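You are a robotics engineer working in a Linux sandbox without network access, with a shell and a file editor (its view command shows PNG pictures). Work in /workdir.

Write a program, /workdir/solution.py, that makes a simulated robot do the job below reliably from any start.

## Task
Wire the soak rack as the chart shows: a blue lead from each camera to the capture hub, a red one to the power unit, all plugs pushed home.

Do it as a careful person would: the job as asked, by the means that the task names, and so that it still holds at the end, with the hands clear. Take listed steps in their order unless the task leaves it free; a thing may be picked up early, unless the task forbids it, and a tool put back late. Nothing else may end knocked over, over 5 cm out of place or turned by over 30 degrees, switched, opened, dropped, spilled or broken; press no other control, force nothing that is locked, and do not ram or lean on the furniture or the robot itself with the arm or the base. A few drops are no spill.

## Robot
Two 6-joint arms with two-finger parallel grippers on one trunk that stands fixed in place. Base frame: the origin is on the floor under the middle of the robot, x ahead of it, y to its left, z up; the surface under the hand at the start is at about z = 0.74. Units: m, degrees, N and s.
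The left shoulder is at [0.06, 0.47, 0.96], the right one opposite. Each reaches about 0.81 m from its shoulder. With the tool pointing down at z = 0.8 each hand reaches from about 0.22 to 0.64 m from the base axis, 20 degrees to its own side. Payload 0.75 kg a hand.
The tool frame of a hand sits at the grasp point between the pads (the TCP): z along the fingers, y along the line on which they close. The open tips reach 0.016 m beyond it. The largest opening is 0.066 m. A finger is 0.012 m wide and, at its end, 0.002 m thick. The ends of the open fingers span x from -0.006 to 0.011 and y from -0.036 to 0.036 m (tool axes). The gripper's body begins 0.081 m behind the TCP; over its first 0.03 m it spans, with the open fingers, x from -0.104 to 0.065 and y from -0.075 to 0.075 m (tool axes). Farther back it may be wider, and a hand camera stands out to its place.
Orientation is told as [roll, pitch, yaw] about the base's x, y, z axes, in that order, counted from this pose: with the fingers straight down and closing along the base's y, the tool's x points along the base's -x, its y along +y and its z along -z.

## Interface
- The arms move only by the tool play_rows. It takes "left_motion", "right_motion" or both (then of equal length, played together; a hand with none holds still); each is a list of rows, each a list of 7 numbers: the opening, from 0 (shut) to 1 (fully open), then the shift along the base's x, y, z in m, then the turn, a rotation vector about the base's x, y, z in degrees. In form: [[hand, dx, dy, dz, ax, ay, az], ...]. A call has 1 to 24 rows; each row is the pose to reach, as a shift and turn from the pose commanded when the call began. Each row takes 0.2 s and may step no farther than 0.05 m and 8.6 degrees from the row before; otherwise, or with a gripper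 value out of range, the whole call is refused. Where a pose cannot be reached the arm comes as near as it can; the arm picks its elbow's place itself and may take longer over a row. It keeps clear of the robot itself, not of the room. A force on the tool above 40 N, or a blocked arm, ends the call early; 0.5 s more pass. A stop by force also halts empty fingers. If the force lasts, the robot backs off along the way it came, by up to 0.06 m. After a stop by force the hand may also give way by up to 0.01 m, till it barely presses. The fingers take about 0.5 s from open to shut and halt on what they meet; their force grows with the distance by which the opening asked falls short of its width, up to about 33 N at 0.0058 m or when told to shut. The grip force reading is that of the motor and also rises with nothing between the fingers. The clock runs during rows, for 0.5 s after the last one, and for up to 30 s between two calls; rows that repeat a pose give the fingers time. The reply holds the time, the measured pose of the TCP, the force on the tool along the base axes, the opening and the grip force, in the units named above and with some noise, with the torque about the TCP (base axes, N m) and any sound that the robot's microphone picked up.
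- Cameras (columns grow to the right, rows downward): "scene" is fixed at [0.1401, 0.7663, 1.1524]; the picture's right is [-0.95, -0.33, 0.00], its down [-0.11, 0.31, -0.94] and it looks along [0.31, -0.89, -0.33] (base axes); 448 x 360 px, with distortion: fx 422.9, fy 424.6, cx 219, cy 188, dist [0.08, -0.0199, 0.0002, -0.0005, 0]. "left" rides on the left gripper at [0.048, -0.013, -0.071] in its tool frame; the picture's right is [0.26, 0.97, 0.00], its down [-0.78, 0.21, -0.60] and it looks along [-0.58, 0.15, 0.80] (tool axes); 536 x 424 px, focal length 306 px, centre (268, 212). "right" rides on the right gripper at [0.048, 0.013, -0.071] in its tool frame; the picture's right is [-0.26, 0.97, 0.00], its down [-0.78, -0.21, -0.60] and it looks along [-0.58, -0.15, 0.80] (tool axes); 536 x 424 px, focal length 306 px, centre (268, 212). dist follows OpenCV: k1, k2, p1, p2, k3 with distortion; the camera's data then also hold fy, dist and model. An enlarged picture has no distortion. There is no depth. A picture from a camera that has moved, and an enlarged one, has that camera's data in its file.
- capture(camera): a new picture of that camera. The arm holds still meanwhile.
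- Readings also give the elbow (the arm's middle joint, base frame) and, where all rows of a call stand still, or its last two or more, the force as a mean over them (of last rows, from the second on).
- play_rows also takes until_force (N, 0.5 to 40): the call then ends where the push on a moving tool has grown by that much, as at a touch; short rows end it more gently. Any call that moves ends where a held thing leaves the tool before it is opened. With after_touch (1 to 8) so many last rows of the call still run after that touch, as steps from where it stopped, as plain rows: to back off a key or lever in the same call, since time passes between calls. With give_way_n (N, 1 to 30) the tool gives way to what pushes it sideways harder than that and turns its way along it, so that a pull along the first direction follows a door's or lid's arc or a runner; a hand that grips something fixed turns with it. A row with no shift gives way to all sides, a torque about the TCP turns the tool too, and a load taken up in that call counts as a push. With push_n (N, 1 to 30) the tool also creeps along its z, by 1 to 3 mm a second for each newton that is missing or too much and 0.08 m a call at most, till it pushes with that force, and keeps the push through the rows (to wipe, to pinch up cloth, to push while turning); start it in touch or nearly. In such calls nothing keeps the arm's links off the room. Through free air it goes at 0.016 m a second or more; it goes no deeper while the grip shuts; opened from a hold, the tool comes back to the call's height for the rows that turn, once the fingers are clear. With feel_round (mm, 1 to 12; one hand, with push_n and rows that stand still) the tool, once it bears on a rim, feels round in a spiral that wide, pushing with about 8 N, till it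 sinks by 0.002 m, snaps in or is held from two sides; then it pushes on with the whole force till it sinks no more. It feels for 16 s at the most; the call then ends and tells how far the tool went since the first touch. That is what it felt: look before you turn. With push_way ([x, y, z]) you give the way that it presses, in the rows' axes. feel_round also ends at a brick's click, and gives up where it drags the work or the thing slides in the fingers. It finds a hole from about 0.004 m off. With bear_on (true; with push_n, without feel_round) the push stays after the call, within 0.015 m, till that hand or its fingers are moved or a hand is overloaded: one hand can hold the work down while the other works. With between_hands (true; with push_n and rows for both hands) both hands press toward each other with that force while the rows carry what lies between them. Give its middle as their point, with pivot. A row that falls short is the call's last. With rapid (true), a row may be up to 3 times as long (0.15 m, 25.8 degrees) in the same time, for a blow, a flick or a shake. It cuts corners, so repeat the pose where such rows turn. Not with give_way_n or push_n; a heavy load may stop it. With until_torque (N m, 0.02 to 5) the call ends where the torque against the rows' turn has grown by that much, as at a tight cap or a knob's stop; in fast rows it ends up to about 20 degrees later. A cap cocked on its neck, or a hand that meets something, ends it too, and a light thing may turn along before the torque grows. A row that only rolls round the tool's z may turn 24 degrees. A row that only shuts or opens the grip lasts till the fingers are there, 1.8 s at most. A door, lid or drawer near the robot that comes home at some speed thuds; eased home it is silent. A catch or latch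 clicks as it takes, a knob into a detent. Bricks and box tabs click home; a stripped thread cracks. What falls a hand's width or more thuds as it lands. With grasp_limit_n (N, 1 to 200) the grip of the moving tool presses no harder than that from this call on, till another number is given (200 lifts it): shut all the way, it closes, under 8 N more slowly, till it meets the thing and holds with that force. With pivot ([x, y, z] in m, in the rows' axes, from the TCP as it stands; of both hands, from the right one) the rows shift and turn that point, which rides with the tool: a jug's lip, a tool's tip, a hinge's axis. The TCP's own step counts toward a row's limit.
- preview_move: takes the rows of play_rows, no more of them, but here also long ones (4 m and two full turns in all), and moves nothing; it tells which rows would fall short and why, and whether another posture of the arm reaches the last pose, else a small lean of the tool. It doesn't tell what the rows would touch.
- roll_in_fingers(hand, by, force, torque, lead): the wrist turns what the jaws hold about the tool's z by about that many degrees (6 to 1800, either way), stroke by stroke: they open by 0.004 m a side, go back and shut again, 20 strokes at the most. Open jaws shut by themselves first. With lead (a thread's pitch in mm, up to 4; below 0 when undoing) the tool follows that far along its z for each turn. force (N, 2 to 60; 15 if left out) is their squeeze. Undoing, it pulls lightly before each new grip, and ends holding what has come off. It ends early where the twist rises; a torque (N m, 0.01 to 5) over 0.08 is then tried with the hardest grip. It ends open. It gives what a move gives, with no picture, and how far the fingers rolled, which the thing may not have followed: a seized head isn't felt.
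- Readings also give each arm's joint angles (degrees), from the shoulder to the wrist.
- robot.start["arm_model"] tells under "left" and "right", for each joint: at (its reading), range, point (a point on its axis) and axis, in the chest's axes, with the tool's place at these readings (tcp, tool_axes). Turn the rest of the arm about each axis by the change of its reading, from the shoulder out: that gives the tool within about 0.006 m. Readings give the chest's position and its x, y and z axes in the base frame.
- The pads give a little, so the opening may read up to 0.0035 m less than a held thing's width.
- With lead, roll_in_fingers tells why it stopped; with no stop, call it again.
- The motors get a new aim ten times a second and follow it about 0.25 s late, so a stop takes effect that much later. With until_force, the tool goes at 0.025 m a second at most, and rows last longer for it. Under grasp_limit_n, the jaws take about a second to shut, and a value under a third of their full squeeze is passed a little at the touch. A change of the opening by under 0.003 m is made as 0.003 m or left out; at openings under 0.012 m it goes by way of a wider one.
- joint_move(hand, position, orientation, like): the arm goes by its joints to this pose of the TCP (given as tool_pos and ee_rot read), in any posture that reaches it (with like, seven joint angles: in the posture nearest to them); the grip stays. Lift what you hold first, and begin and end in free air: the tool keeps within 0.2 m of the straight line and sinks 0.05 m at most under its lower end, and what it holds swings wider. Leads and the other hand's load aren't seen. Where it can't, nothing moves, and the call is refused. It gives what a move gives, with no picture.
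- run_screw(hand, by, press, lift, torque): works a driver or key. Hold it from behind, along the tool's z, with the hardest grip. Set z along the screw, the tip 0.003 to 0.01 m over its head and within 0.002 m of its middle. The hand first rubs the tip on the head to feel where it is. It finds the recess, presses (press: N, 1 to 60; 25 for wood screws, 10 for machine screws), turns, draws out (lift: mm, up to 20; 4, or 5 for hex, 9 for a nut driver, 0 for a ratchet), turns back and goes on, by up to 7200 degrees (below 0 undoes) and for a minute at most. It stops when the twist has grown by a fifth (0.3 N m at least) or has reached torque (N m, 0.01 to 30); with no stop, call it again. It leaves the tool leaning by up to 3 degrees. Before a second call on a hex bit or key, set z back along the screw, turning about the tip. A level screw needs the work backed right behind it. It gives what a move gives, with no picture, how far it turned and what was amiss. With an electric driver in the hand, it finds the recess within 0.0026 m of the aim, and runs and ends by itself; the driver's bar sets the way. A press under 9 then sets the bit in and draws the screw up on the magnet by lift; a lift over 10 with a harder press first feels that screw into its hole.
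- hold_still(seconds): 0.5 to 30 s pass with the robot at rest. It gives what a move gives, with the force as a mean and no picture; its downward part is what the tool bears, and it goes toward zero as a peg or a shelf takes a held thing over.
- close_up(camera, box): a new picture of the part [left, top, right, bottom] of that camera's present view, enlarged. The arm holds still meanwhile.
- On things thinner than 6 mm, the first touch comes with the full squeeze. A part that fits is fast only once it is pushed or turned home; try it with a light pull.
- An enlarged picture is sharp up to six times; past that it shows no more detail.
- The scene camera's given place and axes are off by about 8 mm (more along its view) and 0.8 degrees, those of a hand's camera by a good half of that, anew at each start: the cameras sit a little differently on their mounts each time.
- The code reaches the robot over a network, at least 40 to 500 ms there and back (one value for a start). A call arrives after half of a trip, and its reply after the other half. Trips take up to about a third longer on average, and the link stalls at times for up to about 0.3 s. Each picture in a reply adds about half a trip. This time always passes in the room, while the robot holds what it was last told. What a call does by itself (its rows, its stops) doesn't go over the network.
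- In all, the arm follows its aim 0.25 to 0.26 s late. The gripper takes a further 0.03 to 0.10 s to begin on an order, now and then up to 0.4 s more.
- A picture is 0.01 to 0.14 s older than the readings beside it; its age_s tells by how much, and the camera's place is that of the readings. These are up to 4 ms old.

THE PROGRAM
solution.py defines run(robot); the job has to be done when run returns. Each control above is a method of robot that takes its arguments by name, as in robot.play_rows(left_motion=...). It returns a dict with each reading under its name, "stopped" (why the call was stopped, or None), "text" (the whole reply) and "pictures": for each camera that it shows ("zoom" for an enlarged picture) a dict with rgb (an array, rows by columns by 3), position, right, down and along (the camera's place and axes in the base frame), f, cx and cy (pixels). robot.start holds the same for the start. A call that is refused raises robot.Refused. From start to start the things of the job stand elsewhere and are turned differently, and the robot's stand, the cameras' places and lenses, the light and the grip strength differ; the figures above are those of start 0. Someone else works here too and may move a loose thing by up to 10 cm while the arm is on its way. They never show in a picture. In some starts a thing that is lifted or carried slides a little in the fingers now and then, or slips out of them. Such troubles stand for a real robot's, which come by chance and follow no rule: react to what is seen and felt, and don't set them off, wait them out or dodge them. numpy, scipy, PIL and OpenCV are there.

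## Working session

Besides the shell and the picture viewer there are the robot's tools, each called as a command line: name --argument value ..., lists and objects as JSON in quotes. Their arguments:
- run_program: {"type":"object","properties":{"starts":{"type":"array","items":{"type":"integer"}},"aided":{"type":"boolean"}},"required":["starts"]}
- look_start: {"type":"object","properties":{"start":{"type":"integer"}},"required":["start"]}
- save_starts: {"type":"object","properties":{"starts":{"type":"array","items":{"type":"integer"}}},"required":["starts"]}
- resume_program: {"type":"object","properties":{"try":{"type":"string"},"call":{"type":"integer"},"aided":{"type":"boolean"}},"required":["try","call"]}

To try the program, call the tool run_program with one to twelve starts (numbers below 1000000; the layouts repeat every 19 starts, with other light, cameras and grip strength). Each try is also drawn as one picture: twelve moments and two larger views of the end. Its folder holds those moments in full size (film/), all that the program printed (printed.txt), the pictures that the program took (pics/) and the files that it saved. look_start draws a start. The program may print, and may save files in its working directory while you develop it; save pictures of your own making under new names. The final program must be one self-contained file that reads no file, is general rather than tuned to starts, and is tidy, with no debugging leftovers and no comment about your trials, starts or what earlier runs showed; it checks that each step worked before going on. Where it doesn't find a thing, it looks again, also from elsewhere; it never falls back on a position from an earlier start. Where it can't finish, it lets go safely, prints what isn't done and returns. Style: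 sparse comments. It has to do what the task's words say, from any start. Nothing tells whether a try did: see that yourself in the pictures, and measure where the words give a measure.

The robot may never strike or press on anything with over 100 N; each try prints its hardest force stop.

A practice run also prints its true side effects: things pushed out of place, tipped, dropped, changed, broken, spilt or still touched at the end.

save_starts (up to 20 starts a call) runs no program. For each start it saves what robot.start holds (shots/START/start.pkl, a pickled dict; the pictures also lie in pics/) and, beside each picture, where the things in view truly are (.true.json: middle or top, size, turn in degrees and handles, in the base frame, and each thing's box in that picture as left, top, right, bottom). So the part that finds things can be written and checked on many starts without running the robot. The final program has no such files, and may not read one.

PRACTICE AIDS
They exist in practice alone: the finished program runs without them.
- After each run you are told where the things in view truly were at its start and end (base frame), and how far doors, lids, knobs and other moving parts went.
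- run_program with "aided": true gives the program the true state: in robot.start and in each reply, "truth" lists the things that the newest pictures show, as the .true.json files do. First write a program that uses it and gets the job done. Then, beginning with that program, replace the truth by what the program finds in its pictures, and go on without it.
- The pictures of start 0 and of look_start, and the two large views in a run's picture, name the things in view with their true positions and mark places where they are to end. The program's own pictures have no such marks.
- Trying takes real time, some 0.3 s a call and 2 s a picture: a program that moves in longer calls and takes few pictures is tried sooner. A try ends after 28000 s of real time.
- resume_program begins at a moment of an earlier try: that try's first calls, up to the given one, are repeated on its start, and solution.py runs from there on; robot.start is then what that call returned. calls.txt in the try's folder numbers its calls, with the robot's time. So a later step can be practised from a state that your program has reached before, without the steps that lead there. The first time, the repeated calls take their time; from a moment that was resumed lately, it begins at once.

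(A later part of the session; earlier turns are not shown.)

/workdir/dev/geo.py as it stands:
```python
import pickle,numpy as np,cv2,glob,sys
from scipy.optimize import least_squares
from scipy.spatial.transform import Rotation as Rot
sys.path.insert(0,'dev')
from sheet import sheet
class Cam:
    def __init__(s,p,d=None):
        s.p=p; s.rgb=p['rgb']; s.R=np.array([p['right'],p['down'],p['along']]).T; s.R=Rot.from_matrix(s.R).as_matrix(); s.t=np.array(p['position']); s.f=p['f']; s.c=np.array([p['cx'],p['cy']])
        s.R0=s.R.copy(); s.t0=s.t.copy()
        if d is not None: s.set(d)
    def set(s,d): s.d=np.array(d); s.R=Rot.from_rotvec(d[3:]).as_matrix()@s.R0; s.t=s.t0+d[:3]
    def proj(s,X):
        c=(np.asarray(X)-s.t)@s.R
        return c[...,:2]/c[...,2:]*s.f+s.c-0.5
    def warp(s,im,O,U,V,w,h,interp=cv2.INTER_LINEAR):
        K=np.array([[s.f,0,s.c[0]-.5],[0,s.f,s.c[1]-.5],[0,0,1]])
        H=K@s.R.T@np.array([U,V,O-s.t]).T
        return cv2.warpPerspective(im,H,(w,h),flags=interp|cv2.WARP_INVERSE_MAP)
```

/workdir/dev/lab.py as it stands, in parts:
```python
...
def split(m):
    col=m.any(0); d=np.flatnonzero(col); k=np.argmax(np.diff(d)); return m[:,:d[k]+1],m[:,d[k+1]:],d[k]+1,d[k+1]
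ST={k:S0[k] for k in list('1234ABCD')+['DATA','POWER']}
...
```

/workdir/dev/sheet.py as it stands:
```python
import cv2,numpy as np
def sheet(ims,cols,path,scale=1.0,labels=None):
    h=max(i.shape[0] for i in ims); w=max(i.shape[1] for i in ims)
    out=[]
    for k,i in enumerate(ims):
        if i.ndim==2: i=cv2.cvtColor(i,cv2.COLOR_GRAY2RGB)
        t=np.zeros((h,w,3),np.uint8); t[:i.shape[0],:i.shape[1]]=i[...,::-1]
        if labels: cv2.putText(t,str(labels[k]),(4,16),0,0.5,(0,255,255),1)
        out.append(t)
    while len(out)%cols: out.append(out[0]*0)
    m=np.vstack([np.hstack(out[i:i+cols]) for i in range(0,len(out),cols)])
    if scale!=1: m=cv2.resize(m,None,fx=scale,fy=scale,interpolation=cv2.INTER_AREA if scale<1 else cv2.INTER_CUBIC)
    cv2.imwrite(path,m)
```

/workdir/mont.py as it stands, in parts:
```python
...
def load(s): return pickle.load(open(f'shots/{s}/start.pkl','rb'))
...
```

View /workdir/v/a.png

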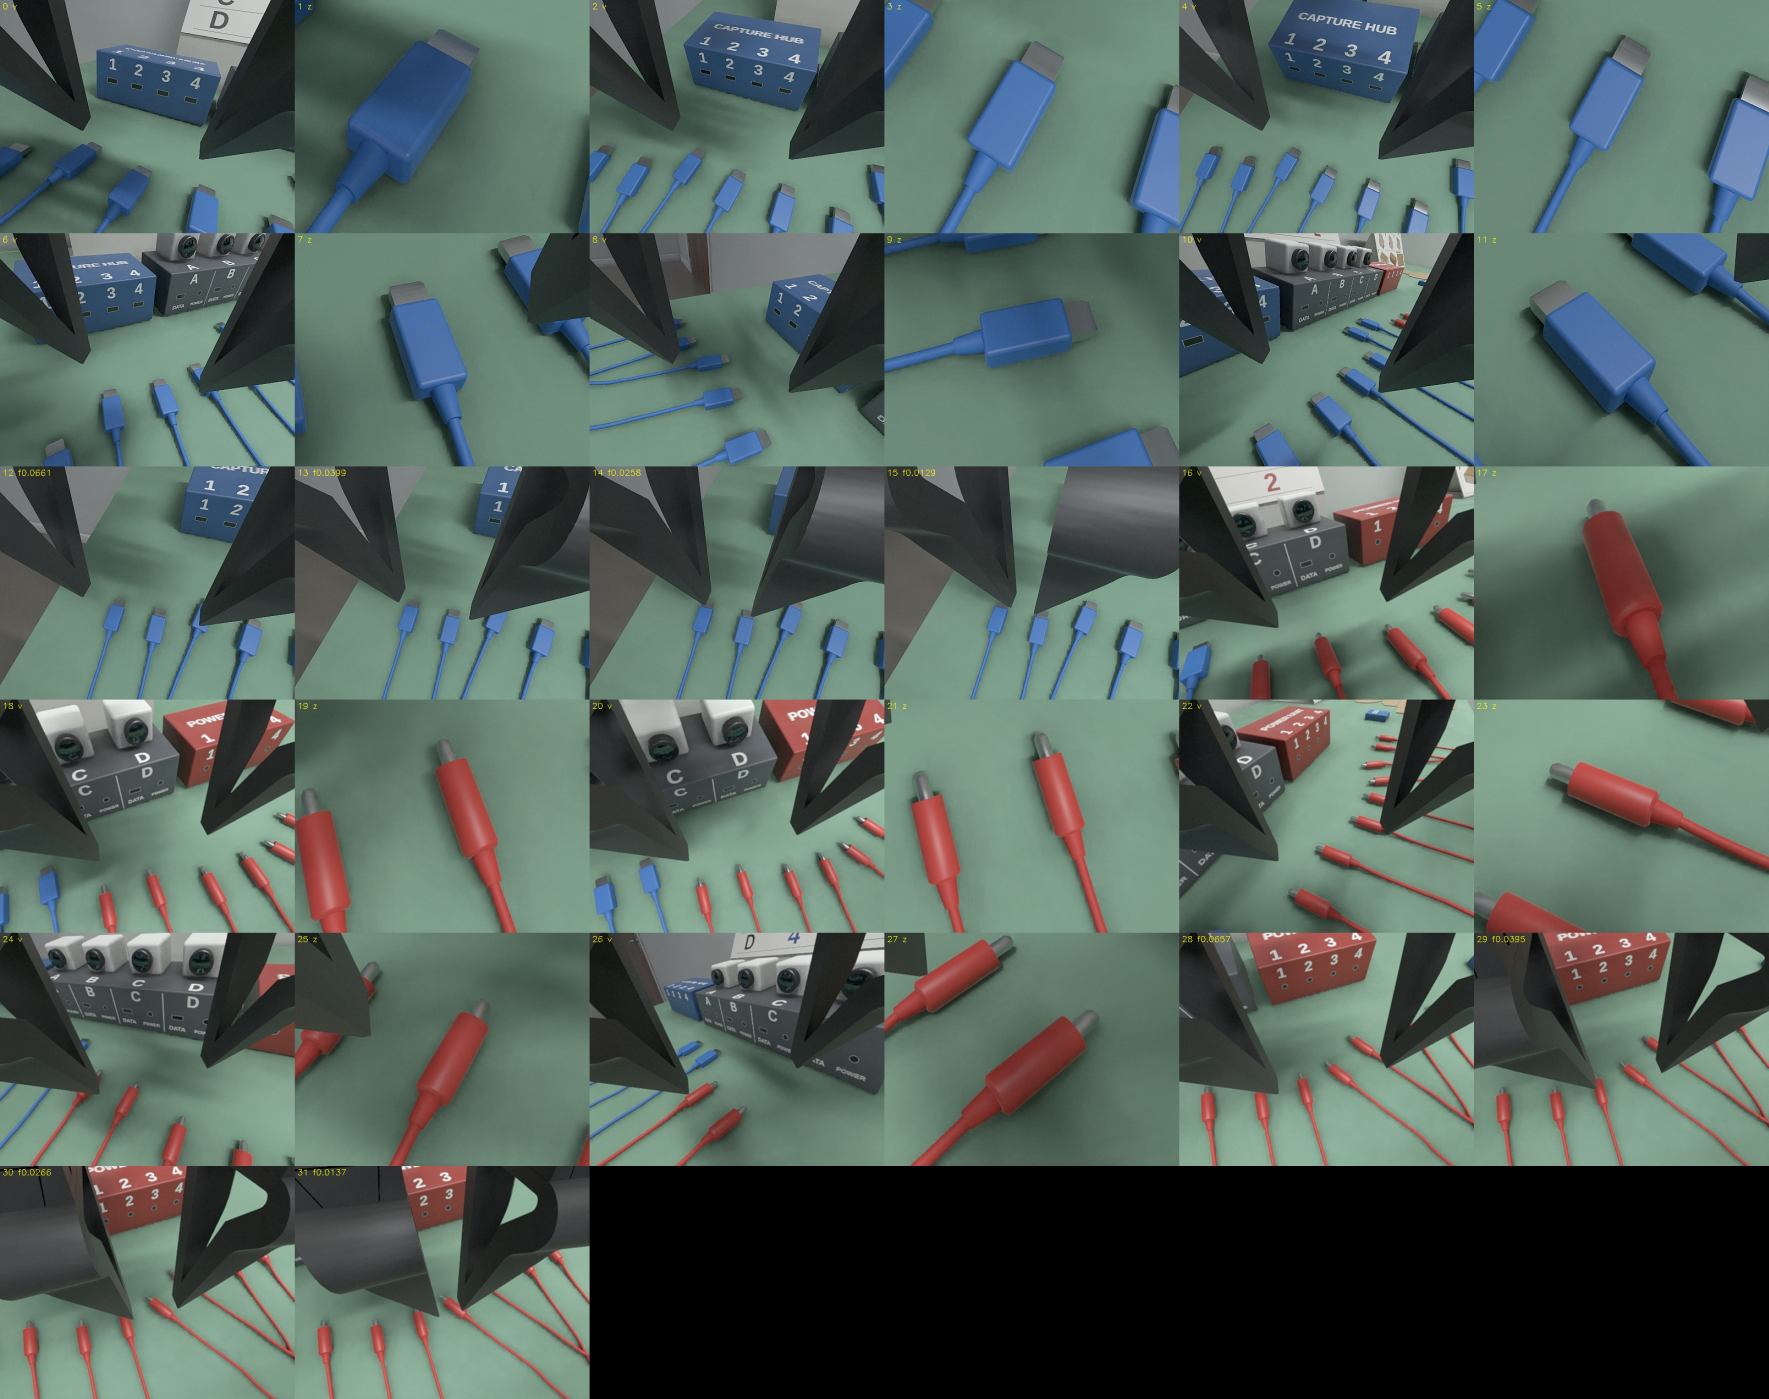

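```bash
cd /workdir; mkdir -p src; cat > dev/mksten.py <<'E'
from lab import *
import base64,zlib,textwrap
names=list('1234ABCD')+['DATA','POWER','CAPTURE','HUB','UNIT']
H=32
src=dict(ST); src['POWER']=ST['POWER']
cols=[];W={}
for k in names:
    m=src[k]; w=int(round(m.shape[1]*H/m.shape[0])); s=cv2.resize(m.astype(np.float32),(w,H),interpolation=cv2.INTER_AREA)
    cols.append(s>.5); W[k]=w
bits=np.hstack(cols).T
data=base64.b64encode(zlib.compress(np.packbits(bits).tobytes(),9)).decode()
print(W,len(data))
open('src/font.txt','w').write('\n'.join('    "%s"'%l for l in textwrap.wrap(data,88)))
E
python3 dev/mksten.py
python3 - <<'E'
font=open('/workdir/src/font.txt').read()
open('/workdir/src/p1_geometry.py','w').write('''"""Wires the soak rack as its chart shows.

All planning is done in the bench frame: origin on the table under the middle of the rack's
face, x into the rack, y to the left, z up. Each arm calibrates itself to that frame on the
labels printed on the boxes, and keeps doing so with every picture that it takes.
"""
import base64
import itertools
import zlib

import cv2
import numpy as np
from scipy import ndimage, sparse
from scipy.sparse.csgraph import dijkstra


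# Geometry

def rot(vector):
    return cv2.Rodrigues(np.asarray(vector, float))[0]


def rotvec(matrix):
    return cv2.Rodrigues(np.ascontiguousarray(matrix[:3, :3]))[0].ravel()


def pose(turn=None, place=(0, 0, 0)):
    out = np.eye(4)
    if turn is not None:
        out[:3, :3] = turn
    out[:3, 3] = place
    return out


def euler(roll, pitch, yaw):
    r, p, y = np.radians([roll, pitch, yaw])
    return rot([0, 0, y]) @ rot([0, p, 0]) @ rot([r, 0, 0])


def inverse(T):
    return pose(T[:3, :3].T, -T[:3, :3].T @ T[:3, 3])


def apply(T, points):
    return np.asarray(points, float) @ T[:3, :3].T + T[:3, 3]


def twist(goal, now):
    """Shift and turn that take one pose to another."""
    return np.r_[goal[:3, 3] - now[:3, 3], rotvec(goal[:3, :3] @ now[:3, :3].T)]


def moved(T, step):
    turn = rot(step[3:]) @ T[:3, :3] if len(step) > 3 else T[:3, :3]
    return pose(turn, T[:3, 3] + step[:3])


def heading(T):
    return np.degrees(np.arctan2(T[1, 0], T[0, 0]))


def wrap(degrees):
    return (degrees + 180) % 360 - 180


norm = np.linalg.norm
DOWN = np.diag([-1.0, 1, -1])


class View:
    """A picture with the pose of its camera."""

    def __init__(self, picture, T):
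        self.rgb = picture["rgb"]
        self.f = picture["f"]
        self.centre = np.array([picture["cx"], picture["cy"]]) - 0.5
        self.size = np.array(self.rgb.shape[1::-1])
        self.T = T

    def local(self, points):
        return (np.asarray(points, float) - self.T[:3, 3]) @ self.T[:3, :3]

    def project(self, points):
        c = self.local(points)
        return c[..., :2] / np.maximum(c[..., 2:], 1e-3) * self.f + self.centre

    def slopes(self, points):
        """Change of the points' pixels as the points move."""
        c = self.local(points)
        d = np.zeros((len(c), 2, 3))
        d[:, 0, 0] = d[:, 1, 1] = 1
        d[:, :, 2] = -c[:, :2] / c[:, 2:]
        return (self.f / c[:, 2])[:, None, None] * d @ self.T[:3, :3].T

    def flatten(self, image, origin, across, down, size):
        """The image as it lies on a plane, whose pixel steps are across and down."""
        K = np.array([[self.f, 0, self.centre[0]], [0, self.f, self.centre[1]], [0, 0, 1]])
        H = K @ self.T[:3, :3].T @ np.c_[across, down, np.asarray(origin) - self.T[:3, 3]]
        return cv2.warpPerspective(image, H, size, flags=cv2.INTER_LINEAR | cv2.WARP_INVERSE_MAP)


def camera_pose(picture):
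    axes = np.c_[picture["right"], picture["down"], picture["along"]]
    return pose(rot(rotvec(axes)), picture["position"])


def sample(image, pixels):
    pixels = np.asarray(pixels, np.float32)
    return cv2.remap(image, pixels[..., 0], pixels[..., 1], cv2.INTER_LINEAR,
                     borderMode=cv2.BORDER_REPLICATE)


''')
open('/workdir/src/p2_bench.py','w').write('''# The bench and its labels

SOCKET_Z = 0.0320
BOX_TOP = SOCKET_Z + 0.0344
BOX_Y = {"blue": 0.240, "red": -0.240}
PORT_PITCH = 0.034
BAY_PITCH = 0.070
CAMERAS = "ABCD"

GLYPH_HEIGHT = 32
GLYPH_WIDTHS = {"1": 22, "2": 22, "3": 22, "4": 25, "A": 31, "B": 29, "C": 30, "D": 29,
                "DATA": 114, "POWER": 163, "CAPTURE": 211, "HUB": 92, "UNIT": 93}
GLYPH_BITS = (
'''+font+''')


def load_stencils():
    bits = np.unpackbits(np.frombuffer(zlib.decompress(base64.b64decode(GLYPH_BITS)), np.uint8))
    sheet = bits.reshape(-1, GLYPH_HEIGHT).T
    cuts = np.cumsum(list(GLYPH_WIDTHS.values()))[:-1]
    shapes = dict(zip(GLYPH_WIDTHS, np.split(sheet, cuts, axis=1)))
    shapes["slot"] = np.pad(np.zeros((26, 61)), 3, constant_values=1)
    shapes["jack"] = np.abs(np.hypot(*(np.mgrid[:32, :32] - 15.5)) - 14.4) < 1.6
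    return {name: np.pad(shape.astype(np.float32), 7) for name, shape in shapes.items()}


def port_y(colour, number):
    return BOX_Y[colour] + (2.5 - number) * PORT_PITCH


def bay_y(camera, colour=None):
    side = {"blue": 0.5, "red": -0.5, None: 0}[colour]
    return (1.5 - CAMERAS.index(camera)) * BAY_PITCH + side * PORT_PITCH


def list_labels():
    """Each label's stencil name, its centre, and its steps for one stencil pixel."""
    labels = []

    def front(name, y, above, height):
        e = height / GLYPH_HEIGHT
        labels.append((name, *np.array([[0, y, SOCKET_Z + above], [0, -e, 0], [0, 0, -e]])))

    def top(name, y, x, height):
        e = height / GLYPH_HEIGHT
        labels.append((name, *np.array([[x, y, BOX_TOP], [0, -e, 0], [-e, 0, 0]])))

    for colour, shape, height in (("blue", "slot", 0.0071), ("red", "jack", 0.0079)):
        for number, aside in zip(range(1, 5), (-0.0002, 0.0002, 0.0002, 0.0001)):
            y = port_y(colour, number)
            front(str(number), y + aside, 0.0211, 0.0134)
            top(str(number), y + aside, 0.0143, 0.0163)
            front(shape, y, 0, height)
        for camera in CAMERAS:
            front(shape, bay_y(camera, colour), 0, height)
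    for camera in CAMERAS:
        front(camera, bay_y(camera), 0.0231, 0.0133)
        top(camera, bay_y(camera), 0.0124, 0.0163)
        front("DATA", bay_y(camera, "blue"), -0.01685, 0.0059)
        front("POWER", bay_y(camera, "red"), -0.01685, 0.0046)
    top("CAPTURE", BOX_Y["blue"] + 0.0190, 0.0504, 0.0113)
    top("HUB", BOX_Y["blue"] - 0.0396, 0.0504, 0.0113)
    top("POWER", BOX_Y["red"] + 0.0230, 0.0505, 0.0130)
    top("UNIT", BOX_Y["red"] - 0.0350, 0.0505, 0.0133)
    return labels


STENCILS = load_stencils()
LABELS = list_labels()


def label_scores(view, white, label, reach):
    """How well a label matches at each shift from where it is expected."""
    name, centre, across, down = label
    stencil = STENCILS[name]
    h, w = stencil.shape
    frame = np.array([[0, 0], [w, 0], [w, h], [0, h]]) - 0.5
    corners = centre + np.outer(frame[:, 0] - (w - 1) / 2, across)
    corners += np.outer(frame[:, 1] - (h - 1) / 2, down)
    if view.local(corners)[:, 2].min() < 0.02:
        return None
    px = view.project(corners)
    lo, hi = np.floor(px.min(0)).astype(int), np.ceil(px.max(0)).astype(int) + 1
    a, b = np.maximum(lo - reach, 0), np.minimum(hi + reach, view.size)
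    area = -cv2.contourArea(px.astype(np.float32), True) * -1
    if (b - a < hi - lo + 2).any() or area < 7 * norm(np.diff(px[:3], axis=0), axis=1).max():
        return None
    fine = 3 if area < 6000 else 1
    H = cv2.getPerspectiveTransform(frame.astype(np.float32),
                                    ((px - lo + 0.5) * fine - 0.5).astype(np.float32))
    size = tuple(int(v) for v in hi - lo)
    both = cv2.warpPerspective(np.dstack([stencil, np.ones_like(stencil)]), H,
                               (size[0] * fine, size[1] * fine))
    both = cv2.resize(both, size, interpolation=cv2.INTER_AREA)
    scores = cv2.matchTemplate(white[a[1]:b[1], a[0]:b[0]],
                               cv2.GaussianBlur(both[..., 0], (0, 0), 0.7), cv2.TM_CCOEFF_NORMED,
                               mask=(both[..., 1] > 0.5).astype(np.float32))
    scores[~(np.abs(scores) < 1.001)] = 0
    out = np.zeros((2 * reach + 1,) * 2, np.float32)
    x, y = a - lo + reach
    out[y:y + scores.shape[0], x:x + scores.shape[1]] = scores
    return out


def peak(scores):
    """Place of the best score from the middle, to a fraction of a pixel, and that score."""
    y, x = np.unravel_index(np.argmax(scores), scores.shape)
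    n = np.pad(scores, 1)[y:y + 3, x:x + 3].astype(float)
    slope = np.array([n[1, 2] - n[1, 0], n[2, 1] - n[0, 1]]) / 2
    mixed = (n[2, 2] + n[0, 0] - n[0, 2] - n[2, 0]) / 4
    bend = np.array([[n[1, 2] + n[1, 0] - 2 * n[1, 1], mixed],
                     [mixed, n[2, 1] + n[0, 1] - 2 * n[1, 1]]])
    if (n == 0).any() or np.linalg.det(bend) < 1e-9:
        return np.zeros(2), 0
    step = np.clip(np.linalg.solve(bend, slope), -1, 1)
    return np.array([x, y]) - step - (len(scores) - 1) / 2, n[1, 1]


def fit_camera(view, points, pixels, expected, spread):
    """Moves the view's camera to fit; returns the errors and the fit's normal equations."""
    prior = np.linalg.inv(spread)
    for soft in (20, 8, 3, 1.5, 1, 1, 1):
        slopes = view.slopes(points)
        J = -np.concatenate([slopes, np.cross((points - view.T[:3, 3])[:, None], slopes)], 2)
        error = pixels - view.project(points)
        weight = 1 / (1 + (norm(error, axis=1) / soft) ** 2) / 0.35 ** 2
        info = np.einsum("n,nia,nib->ab", weight, J, J)
        pull = np.einsum("n,nia,ni->a", weight, J, error)
        step = np.linalg.solve(info + prior, pull + prior @ twist(expected, view.T))
        view.T = moved(view.T, step)
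    return norm(error, axis=1), info, pull - info @ step


def find_labels(view, spread):
    """Corrects the view's camera pose, known within the covariance spread, on the labels."""
    expected = view.T
    white = cv2.GaussianBlur(view.rgb.min(2).astype(np.float32), (0, 0), 0.5)
    distance = max(0.08, norm(view.T[[0, 2], 3] - [0, SOCKET_Z]))
    doubt = np.sqrt(np.diag(spread))
    reach = int(np.clip(2.5 * view.f * np.hypot(doubt[:3].max() / distance, doubt[3:].max()), 8, 60))
    if reach > 16:
        maps = [(label, label_scores(view, white, label, reach)) for label in LABELS
                if label[0] not in ("slot", "jack")]
        maps = [(label, m) for label, m in maps if m is not None]
        if len(maps) < 3:
            return 0, None, None
        votes = sum(cv2.dilate(np.clip(m - 0.5, 0, 1) ** 2, np.ones((17, 17))) for _, m in maps)
        y, x = np.unravel_index(np.argmax(cv2.GaussianBlur(votes, (0, 0), 3)), votes.shape)
        window = np.zeros_like(votes)
        window[max(0, y - 12):y + 13, max(0, x - 12):x + 13] = 1
        hits = [(label[1], *peak(m * window)) for label, m in maps]
        hits = [(point, view.project(point) + shift) for point, shift, s in hits if s > 0.68]
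        if len(hits) < 3:
            return 0, None, None
        fit_camera(view, *map(np.array, zip(*hits)), expected, spread)
    for near in (min(reach, 12), 4):
        hits = []
        for label in LABELS:
            scores = label_scores(view, white, label, near)
            shift, score = (None, 0) if scores is None else peak(scores)
            if score > (0.66 if label[0] in ("slot", "jack") else 0.8):
                hits.append((label[1], view.project(label[1]) + shift))
        if not hits:
            view.T = expected
            return 0, None, None
        errors, info, pull = fit_camera(view, *map(np.array, zip(*hits)), expected, spread)
    return int((errors < 1.5).sum()), info, pull


'''.replace("-cv2.contourArea(px.astype(np.float32), True) * -1","cv2.contourArea(px.astype(np.float32), True)"))
E
cat > src/p3_model.py <<'E'
# Arm model

JOINTS = [0, 1, 3, 4, 5, 6]
MOUNTS = {side: pose(rot(rotvec(np.array([[0.2560 * s, -0.7757, -0.5768],
                                          [0.9667, 0.2054 * s, 0.1529 * s],
                                          [0.0, -0.5968, 0.8024]]))), [0.048, -0.0127 * s, -0.071])
          for side, s in (("left", 1), ("right", -1))}
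# Unknowns: joint offsets, camera mount, the bench's pose, sag of the joints, link lengths.
PRIOR = np.r_[0.025, 0.012, 0.012, 0.06, 0.03, 0.06, [0.005] * 3, [0.008] * 3,
              0.04, 0.04, 0.01, 0.004, 0.004, 0.03, 0.002, 0.002, 0.01, 0.002, 0.002]
PLAY = np.radians([0.05, 0.05, 0.07, 0.12, 0.12, 0.12])


class Model:
    """Kinematics of one arm, as read and as it truly stands in the bench frame."""

    def __init__(self, start, side):
        data = start["arm_model"][side]
        self.at = np.radians(data["at"])[JOINTS]
        self.limits = np.radians(data["range"])[JOINTS]
        self.axes = np.array(data["axis"])[JOINTS]
        self.axes /= norm(self.axes, axis=1, keepdims=True)
        self.points = np.array(data["point"])[JOINTS] + start["chest position"]
        self.tool = pose(rot(rotvec(np.array(data["tool_axes"]).T)),
                         np.add(data["tcp"], start["chest position"]))
        self.mount = MOUNTS[side]
        self.bench = np.eye(4)
        self.unknowns = np.zeros(len(PRIOR))
        self.spread = np.diag(PRIOR ** 2)
        self.play = np.zeros(6)
        self.sightings = []

    def chain(self, q):
        """The tool's pose in the base frame, with the joints' axes and places."""
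        R, t = np.eye(3), np.zeros(3)
        axes, points = np.empty((2, 6, 3))
        for k, (axis, point) in enumerate(zip(self.axes, self.points)):
            axes[k], points[k] = R @ axis, R @ point + t
            R = R @ rot(axis * (q[k] - self.at[k]))
            t = points[k] - R @ point
        return pose(R, t) @ self.tool, axes, points

    def read(self, q):
        T, axes, points = self.chain(q)
        return T, np.r_[np.cross(axes, T[:3, 3] - points).T, axes.T]

    def true(self, q, play=None):
        """The tool's pose in the bench frame and its Jacobian."""
        T, axes, points, _, _ = self.corrected(q, self.play if play is None else play)
        return T, np.r_[np.cross(axes, T[:3, 3] - points).T, axes.T]

    def corrected(self, q, play):
        u = self.unknowns
        T, axes, points = self.chain(q)
        masses = np.array([points[2], points[4], T[:3, 3]])
        loads = np.array([np.cross(w @ masses - w.sum() * points[k], [0, 0, -1]) @ axes[k] for k, w in
                          ((1, np.array([7, 7, 4])), (2, np.array([0, 7, 4])), (4, np.array([0, 0, 4])))])
        q = q + u[:6] + play
        q[[1, 2, 4]] += u[18:21] * loads
        T, axes, points = self.chain(q)
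        B = pose(rot(u[15:18]), u[12:15]) @ self.bench
        points = apply(B, points)
        links = np.array([points[2] - points[1], points[4] - points[2]])
        links /= norm(links, axis=1, keepdims=True)
        return moved(B @ T, u[21:23] @ links), axes @ B[:3, :3].T, points, loads, links

    def lens(self):
        """The camera's pose in the tool frame."""
        return moved(self.mount, self.unknowns[6:12])

    def camera(self, q, play):
        """The camera's pose, and how it moves with the unknowns and with the joints."""
        T, axes, points, loads, links = self.corrected(q, play)
        C = T @ self.lens()
        J = np.r_[np.cross(axes, C[:3, 3] - points).T, axes.T]
        H = np.zeros((6, len(PRIOR)))
        H[:, :6] = J
        H[:3, 6:9] = H[3:, 9:12] = T[:3, :3]
        H[:, 12:18] = np.eye(6)
        H[:3, 15:18] = np.cross(np.eye(3), C[:3, 3] - self.unknowns[12:15]).T
        H[:, 18:21] = J[:, [1, 2, 4]] * loads
        H[:3, 21:23] = links.T
        return C, H, J

    def solve(self, goal, q, forward):
        """Joint angles near q for a pose, and the distance and angle left over."""
        for _ in range(60):
            T, J = forward(q)
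            error = twist(goal, T) * [1, 1, 1, 0.2, 0.2, 0.2]
            J = J * np.array([1, 1, 1, 0.2, 0.2, 0.2])[:, None]
            step = np.linalg.solve(J.T @ J + 1e-5 * np.eye(6), J.T @ error)
            if norm(error) < 2e-5 or np.abs(step).max() < 1e-5:
                break
            q = q + step * min(1, 0.25 / np.abs(step).max())
            q = np.clip(q, *self.limits.T)
        return q, norm(error)

    def view(self, picture, q, learn=True):
        """The picture with its camera placed in the bench frame, and the count of labels seen."""
        q, _ = self.solve(camera_pose(picture) @ inverse(self.mount), q, self.read)
        C, H, J = self.camera(q, np.zeros(6))
        noise = (J * PLAY ** 2) @ J.T + np.diag([2e-4] * 3 + [5e-4] * 3) ** 2
        view = View(picture, C)
        view.labels, info, pull = find_labels(view, H @ self.spread @ H.T + noise)
        if learn and view.labels >= (2 if len(self.sightings) > 3 else 6):
            soften = np.linalg.inv(np.eye(6) + info @ noise)
            self.sightings.append((q, view.T, soften @ info, soften @ pull))
            self.calibrate()
            C, _, J = self.camera(q, np.zeros(6))
            self.play = PLAY ** 2 * (J.T @ soften @ (info @ twist(view.T, C) + pull))
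        elif learn:
            view.T, self.play = C, np.zeros(6)
        return view

    def calibrate(self):
        for _ in range(4 if len(self.sightings) < 8 else 1):
            normal, right = np.diag(PRIOR ** -2), -self.unknowns / PRIOR ** 2
            for q, seen, info, pull in self.sightings:
                C, H, _ = self.camera(q, np.zeros(6))
                error = twist(seen, C)
                weight = 1 / (1 + error @ info @ error / 60) if len(self.sightings) >= 8 else 1
                normal = normal + weight * H.T @ info @ H
                right = right + weight * H.T @ (info @ error + pull)
            self.spread = np.linalg.inv(normal)
            self.unknowns = self.unknowns + self.spread @ right

    def find_bench(self, picture, q):
        """Searches a picture for the boxes, wherever they stand ahead."""
        best, found = 0, None
        for x, y in itertools.product((0.54, 0.48, 0.60), sorted(np.arange(-4, 5) * 0.05, key=abs)):
            self.bench = pose(None, [-x, -y, -0.74])
            count = self.view(picture, q, learn=False).labels
            if count > best:
                best, found = count, self.bench
            if best >= 16:
                break
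        self.bench = np.eye(4) if found is None else found
        return best >= 8


E
cat > dev/lib.py <<'E'
import sys,glob,pickle,time
sys.path.insert(0,'/workdir/dev')
from sheet import sheet
import numpy as np
np.set_printoptions(precision=2,suppress=True,linewidth=200)
for _f in sorted(glob.glob('/workdir/src/p*.py')): exec(compile(open(_f).read(),_f,'exec'))
E
cat > dev/t1.py <<'E'
from lib import *
RES={}
for s,runs in ((0,['004','003','009']),(1,['004','009']),(14,['004','009']),(4,['004'])):
    st=pickle.load(open(f'shots/{s}/start.pkl','rb'))
    for side in('left','right'):
        M=Model(st,side); first=True; E=[]; t0=time.time(); V=[]
        for run in runs:
            o=pickle.load(open(f'runs/{run}_start{s}/out.pkl','rb'))
            for tag,sd,r in o:
                if sd!=side: continue
                p=list(r['pictures'].values())[0]
                if tag=='z':
                    V.append((run,tag,View(p,V[-1][2].T@inverse(lastread)@camera_pose(p)),V[-1][3],r.get('truth'))); continue
                lastread=camera_pose(p)
                if first: print('bench',M.find_bench(p,M.at),M.bench[:3,3]); first=False
                q,_=M.solve(camera_pose(p)@inverse(M.mount),M.at,M.read)
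                C=M.camera(q,np.zeros(6))[0]
                v=M.view(p,q); V.append((run,tag,v,v.labels,r.get('truth')))
                X=v.T@pose(None,[0,0.02,0.1]); Y=C@pose(None,[0,0.02,0.1])
                E.append(np.r_[v.labels,twist(X,Y)*[1e3,1e3,1e3,57.3,57.3,57.3]])
        E=np.array(E); u=M.unknowns
        print(s,side,round(time.time()-t0,1),E[:,0].astype(int),'\n  pred rms',np.sqrt((E[6:,1:][E[6:,0]>4]**2).mean(0)),'\n  dq',np.degrees(u[:6]),'mt',u[6:9]*1e3,np.degrees(u[9:12]),'b',(u[12:15]+M.bench[:3,3])*1e3,np.degrees(u[15:18]),'sag',u[18:]*1e3)
        RES[s,side]=(u,[(a,b,dict(rgb=v.rgb,f=v.f,cx=v.centre[0]+.5,cy=v.centre[1]+.5),v.T,n,t) for a,b,v,n,t in V])
pickle.dump(RES,open('dev/t1.pkl','wb'))
E
python3 dev/t1.py
```

```text
{'1': 22, '2': 22, '3': 22, '4': 25, 'A': 31, 'B': 29, 'C': 30, 'D': 29, 'DATA': 114, 'POWER': 163, 'CAPTURE': 210, 'HUB': 94, 'UNIT': 92} 1584
bench True [-0.54  0.05 -0.74]
0 left 1.8 [22 12 13 23 27 14  5 12 10 16 10 11 19 10 10 13  5 11 14 14 19  6 10  6  3  0  0] 
  pred rms [0.25 0.14 0.18 0.02 0.03 0.03] 
  dq [-0.08 -0.04 -0.26  0.13  0.4   4.26] mt [ 0.46 -3.66  3.83] [-0.13  0.11 -0.05] b [-534.43   57.82 -741.87] [-0.16  0.27 -0.1 ] sag [-0.18 -0.39 -0.11  0.06 -0.61]
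bench True [-0.54 -0.   -0.74]
0 right 1.7 [19 14 14 21 23 12 10  8 11 16 17 13 14 14 11 13 14  8 12 16 14 11 11 11  6] 
  pred rms [0.19 0.21 0.19 0.05 0.03 0.03] 
  dq [-0.28 -0.26  0.43  3.61 -0.74  4.39] mt [ 1.68  3.91 -3.47] [0.19 0.1  0.06] b [-525.01   50.49 -737.73] [-0.04 -0.26 -0.97] sag [ 0.34  0.43  2.35 -0.35  0.51]
bench True [-0.54 -0.   -0.74]
1 left 1.5 [18 14 14 21 20 13 10 10 11 15 18 12  7  8  5 14 16 12 11  6  6  3] 
  pred rms [0.27 0.21 0.2  0.04 0.05 0.03] 
  dq [-0.04  0.03  0.22 -0.65  2.22  0.34] mt [ 2.92 -2.89 -8.4 ] [0.09 0.19 0.01] b [-526.1     7.58 -738.3 ] [ 0.17 -0.14 -0.27] sag [ 0.07  0.72  0.46 -0.54  0.08]
bench True [-0.54 -0.   -0.74]
1 right 1.5 [17 14 15 26 20 18 10  9 13 17 19 18 12 11  9 16 20 12 12 12  9  4] 
  pred rms [0.27 0.23 0.16 0.04 0.04 0.02] 
  dq [ 0.35 -0.17 -0.17 -2.28 -0.96 -0.67] mt [-5.63 -2.61 10.92] [-0.26  0.25 -0.  ] b [-539.51   13.94 -743.25] [-0.07  0.04  0.3 ] sag [ 0.14 -0.26  0.2   0.12  0.21]
bench True [-0.54  0.1  -0.74]
14 left 1.5 [17 11 12 23 26 11  2 10 10 12  9 13 12 14 14 22  6  9  3  0  0  0] 
  pred rms [0.18 0.12 0.16 0.02 0.02 0.02] 
  dq [ 0.19 -0.04 -0.14 -1.79  0.33  0.34] mt [-2.22 -1.    1.67] [0.19 0.12 0.  ] b [-536.59  106.17 -741.38] [-0.06  0.14 -0.44] sag [-0.03 -0.33 -0.99  0.14 -0.39]
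bench True [-0.54  0.1  -0.74]
14 right 3.4 [13 14 11 15 16  9 12  9 10 12 17 12  8  6  0 15 16 16 17 10  6  3] 
  pred rms [0.23 0.21 0.19 0.04 0.04 0.03] 
  dq [-0.4  -0.18  0.4   3.02 -2.08  1.15] mt [-4.21  2.46 -4.  ] [ 0.01 -0.01 -0.  ] b [-534.61  102.12 -738.11] [ 0.03 -0.07 -0.55] sag [-0.08  0.68 -0.25 -0.41  0.07]
bench True [-0.54 -0.05 -0.74]
4 left 1.2 [25 17  9 23 19 19 12  6 13 23 17 15] 
  pred rms [0.46 0.17 0.48 0.03 0.07 0.08] 
  dq [ 0.54  0.21 -0.03 -2.33  0.29  1.29] mt [ 3.87 -4.8  -3.47] [-0.16 -0.21  0.  ] b [-531.37  -93.6  -738.67] [ 0.27 -0.17 -0.22] sag [ 0.23  0.23  3.2  -0.38 -0.1 ]
bench True [-0.54 -0.1  -0.74]
4 right 2.5 [ 9  8 10 19 24 12  5 12 10 16 10 12] 
  pred rms [0.44 0.18 0.17 0.03 0.03 0.02] 
  dq [-0.14 -0.15  0.2   1.03  0.9  -2.58] mt [-0.14 -0.18  5.67] [-0.04  0.04 -0.05] b [-528.23  -91.92 -741.27] [ 0.04 -0.04 -0.12] sag [-0.11  0.16  0.21  0.66 -0.15]
```

```bash
cd /workdir; ls -la . src dev runs | head -100; cat src/p1_geometry.py
```

```text
.:
total 52
drwxr-xr-x  9 agent agent 4096 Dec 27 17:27 .
drwxr-xr-x 22 root  root  4096 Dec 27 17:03 ..
drwxr-xr-x  2 agent agent 4096 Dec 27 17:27 dev
-rw-r--r--  1 agent agent 1280 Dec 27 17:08 lay.py
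-rw-r--r--  1 agent agent  807 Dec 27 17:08 mont.py
drwxr-xr-x  2 agent agent 4096 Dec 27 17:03 pics
drwxr-xr-x 15 agent agent 4096 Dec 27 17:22 runs
drwxr-xr-x 21 agent agent 4096 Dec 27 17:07 shots
-rw-r--r--  1 agent agent 4713 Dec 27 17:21 solution.py
drwxr-xr-x  2 agent agent 4096 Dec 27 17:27 src
drwxr-xr-x  3 agent agent 4096 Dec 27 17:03 start0
drwxr-xr-x  2 agent agent 4096 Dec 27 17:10 v

dev:
total 423928
drwxr-xr-x 2 agent agent      4096 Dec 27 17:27 .
drwxr-xr-x 9 agent agent      4096 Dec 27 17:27 ..
-rw-r--r-- 1 agent agent 121464803 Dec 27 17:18 all.pkl
-rw-r--r-- 1 agent agent 121510095 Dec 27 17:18 all2.pkl
-rw-r--r-- 1 agent agent      1459 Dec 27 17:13 ba0.pkl
-rw-r--r-- 1 agent agent      3228 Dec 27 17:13 ba0.py
-rw-r--r-- 1 agent agent      2702 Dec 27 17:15 base0.py
-rw-r--r-- 1 agent agent      1009 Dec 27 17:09 e1.py
-rw-r--r-- 1 agent agent      1356 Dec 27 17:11 e2.py
-rw-r--r-- 1 agent agent       915 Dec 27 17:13 e3.py
-rw-r--r-- 1 agent agent       688 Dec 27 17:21 e4.py
-rw-r--r-- 1 agent agent      2011 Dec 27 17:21 e5.py
-rw-r--r-- 1 agent agent    209051 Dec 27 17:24 fr.pkl
-rw-r--r-- 1 agent agent      1489 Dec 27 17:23 fr0.py
-rw-r--r-- 1 agent agent      1707 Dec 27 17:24 fr1.py
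-rw-r--r-- 1 agent agent       929 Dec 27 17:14 geo.py
-rw-r--r-- 1 agent agent      3290 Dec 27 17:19 kin0.py
-rw-r--r-- 1 agent agent      5364 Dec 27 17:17 lab.py
-rw-r--r-- 1 agent agent       258 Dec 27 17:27 lib.py
-rw-r--r-- 1 agent agent       560 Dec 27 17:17 m1.py
-rw-r--r-- 1 agent agent       990 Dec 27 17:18 m2.py
-rw-r--r-- 1 agent agent      2505 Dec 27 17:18 m3.py
-rw-r--r-- 1 agent agent       542 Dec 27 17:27 mksten.py
-rw-r--r-- 1 agent agent       677 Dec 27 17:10 sheet.py
-rw-r--r-- 1 agent agent       459 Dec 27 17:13 show.py
-rw-r--r-- 1 agent agent    432852 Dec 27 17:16 sten0.pkl
-rw-r--r-- 1 agent agent      1859 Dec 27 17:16 sten0.py
-rw-r--r-- 1 agent agent 190360371 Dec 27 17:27 t1.pkl
-rw-r--r-- 1 agent agent      1566 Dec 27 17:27 t1.py
-rw-r--r-- 1 agent agent       689 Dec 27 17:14 tex0.py

runs:
total 60
drwxr-xr-x 15 agent agent 4096 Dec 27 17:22 .
drwxr-xr-x  9 agent agent 4096 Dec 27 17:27 ..
drwxr-xr-x  3 agent agent 4096 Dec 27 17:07 002_start1
drwxr-xr-x  4 agent agent 4096 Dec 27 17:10 003_start0
drwxr-xr-x  4 agent agent 4096 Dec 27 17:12 004_start0
drwxr-xr-x  4 agent agent 4096 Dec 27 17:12 004_start1
drwxr-xr-x  4 agent agent 4096 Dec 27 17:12 004_start14
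drwxr-xr-x  4 agent agent 4096 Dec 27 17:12 004_start4
drwxr-xr-x  4 agent agent 4096 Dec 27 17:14 005_start0
drwxr-xr-x  4 agent agent 4096 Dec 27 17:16 006_start0
drwxr-xr-x  4 agent agent 4096 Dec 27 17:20 007_start0
drwxr-xr-x  4 agent agent 4096 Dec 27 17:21 008_start0
drwxr-xr-x  4 agent agent 4096 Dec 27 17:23 009_start0
drwxr-xr-x  4 agent agent 4096 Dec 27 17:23 009_start1
drwxr-xr-x  4 agent agent 4096 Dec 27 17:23 009_start14

src:
total 36
drwxr-xr-x 2 agent agent 4096 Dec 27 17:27 .
drwxr-xr-x 9 agent agent 4096 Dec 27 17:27 ..
-rw-r--r-- 1 agent agent 1709 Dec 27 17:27 font.txt
-rw-r--r-- 1 agent agent 3221 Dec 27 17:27 p1_geometry.py
-rw-r--r-- 1 agent agent 9335 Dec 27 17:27 p2_bench.py
-rw-r--r-- 1 agent agent 6590 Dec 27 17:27 p3_model.py
"""Wires the soak rack as its chart shows.

All planning is done in the bench frame: origin on the table under the middle of the rack's
face, x into the rack, y to the left, z up. Each arm calibrates itself to that frame on the
labels printed on the boxes, and keeps doing so with every picture that it takes.
"""
import base64
import itertools
import zlib

import cv2
import numpy as np
from scipy import ndimage, sparse
from scipy.sparse.csgraph import dijkstra


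# Geometry

def rot(vector):
    return cv2.Rodrigues(np.asarray(vector, float))[0]


def rotvec(matrix):
    return cv2.Rodrigues(np.ascontiguousarray(matrix[:3, :3]))[0].ravel()


def pose(turn=None, place=(0, 0, 0)):
    out = np.eye(4)
    if turn is not None:
        out[:3, :3] = turn
    out[:3, 3] = place
    return out


def euler(roll, pitch, yaw):
    r, p, y = np.radians([roll, pitch, yaw])
    return rot([0, 0, y]) @ rot([0, p, 0]) @ rot([r, 0, 0])


def inverse(T):
    return pose(T[:3, :3].T, -T[:3, :3].T @ T[:3, 3])


def apply(T, points):
    return np.asarray(points, float) @ T[:3, :3].T + T[:3, 3]


def twist(goal, now):
    """Shift and turn that take one pose to another."""
    return np.r_[goal[:3, 3] - now[:3, 3], rotvec(goal[:3, :3] @ now[:3, :3].T)]


def moved(T, step):
    turn = rot(step[3:]) @ T[:3, :3] if len(step) > 3 else T[:3, :3]
    return pose(turn, T[:3, 3] + step[:3])


def heading(T):
    return np.degrees(np.arctan2(T[1, 0], T[0, 0]))


def wrap(degrees):
    return (degrees + 180) % 360 - 180


norm = np.linalg.norm
DOWN = np.diag([-1.0, 1, -1])


class View:
    """A picture with the pose of its camera."""

    def __init__(self, picture, T):
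        self.rgb = picture["rgb"]
        self.f = picture["f"]
        self.centre = np.array([picture["cx"], picture["cy"]]) - 0.5
        self.size = np.array(self.rgb.shape[1::-1])
        self.T = T

    def local(self, points):
        return (np.asarray(points, float) - self.T[:3, 3]) @ self.T[:3, :3]

    def project(self, points):
        c = self.local(points)
        return c[..., :2] / np.maximum(c[..., 2:], 1e-3) * self.f + self.centre

    def slopes(self, points):
        """Change of the points' pixels as the points move."""
        c = self.local(points)
        d = np.zeros((len(c), 2, 3))
        d[:, 0, 0] = d[:, 1, 1] = 1
        d[:, :, 2] = -c[:, :2] / c[:, 2:]
        return (self.f / c[:, 2])[:, None, None] * d @ self.T[:3, :3].T

    def flatten(self, image, origin, across, down, size):
        """The image as it lies on a plane, whose pixel steps are across and down."""
        K = np.array([[self.f, 0, self.centre[0]], [0, self.f, self.centre[1]], [0, 0, 1]])
        H = K @ self.T[:3, :3].T @ np.c_[across, down, np.asarray(origin) - self.T[:3, 3]]
        return cv2.warpPerspective(image, H, size, flags=cv2.INTER_LINEAR | cv2.WARP_INVERSE_MAP)


def camera_pose(picture):
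    axes = np.c_[picture["right"], picture["down"], picture["along"]]
    return pose(rot(rotvec(axes)), picture["position"])


def sample(image, pixels):
    pixels = np.asarray(pixels, np.float32)
    return cv2.remap(image, pixels[..., 0], pixels[..., 1], cv2.INTER_LINEAR,
                     borderMode=cv2.BORDER_REPLICATE)
```

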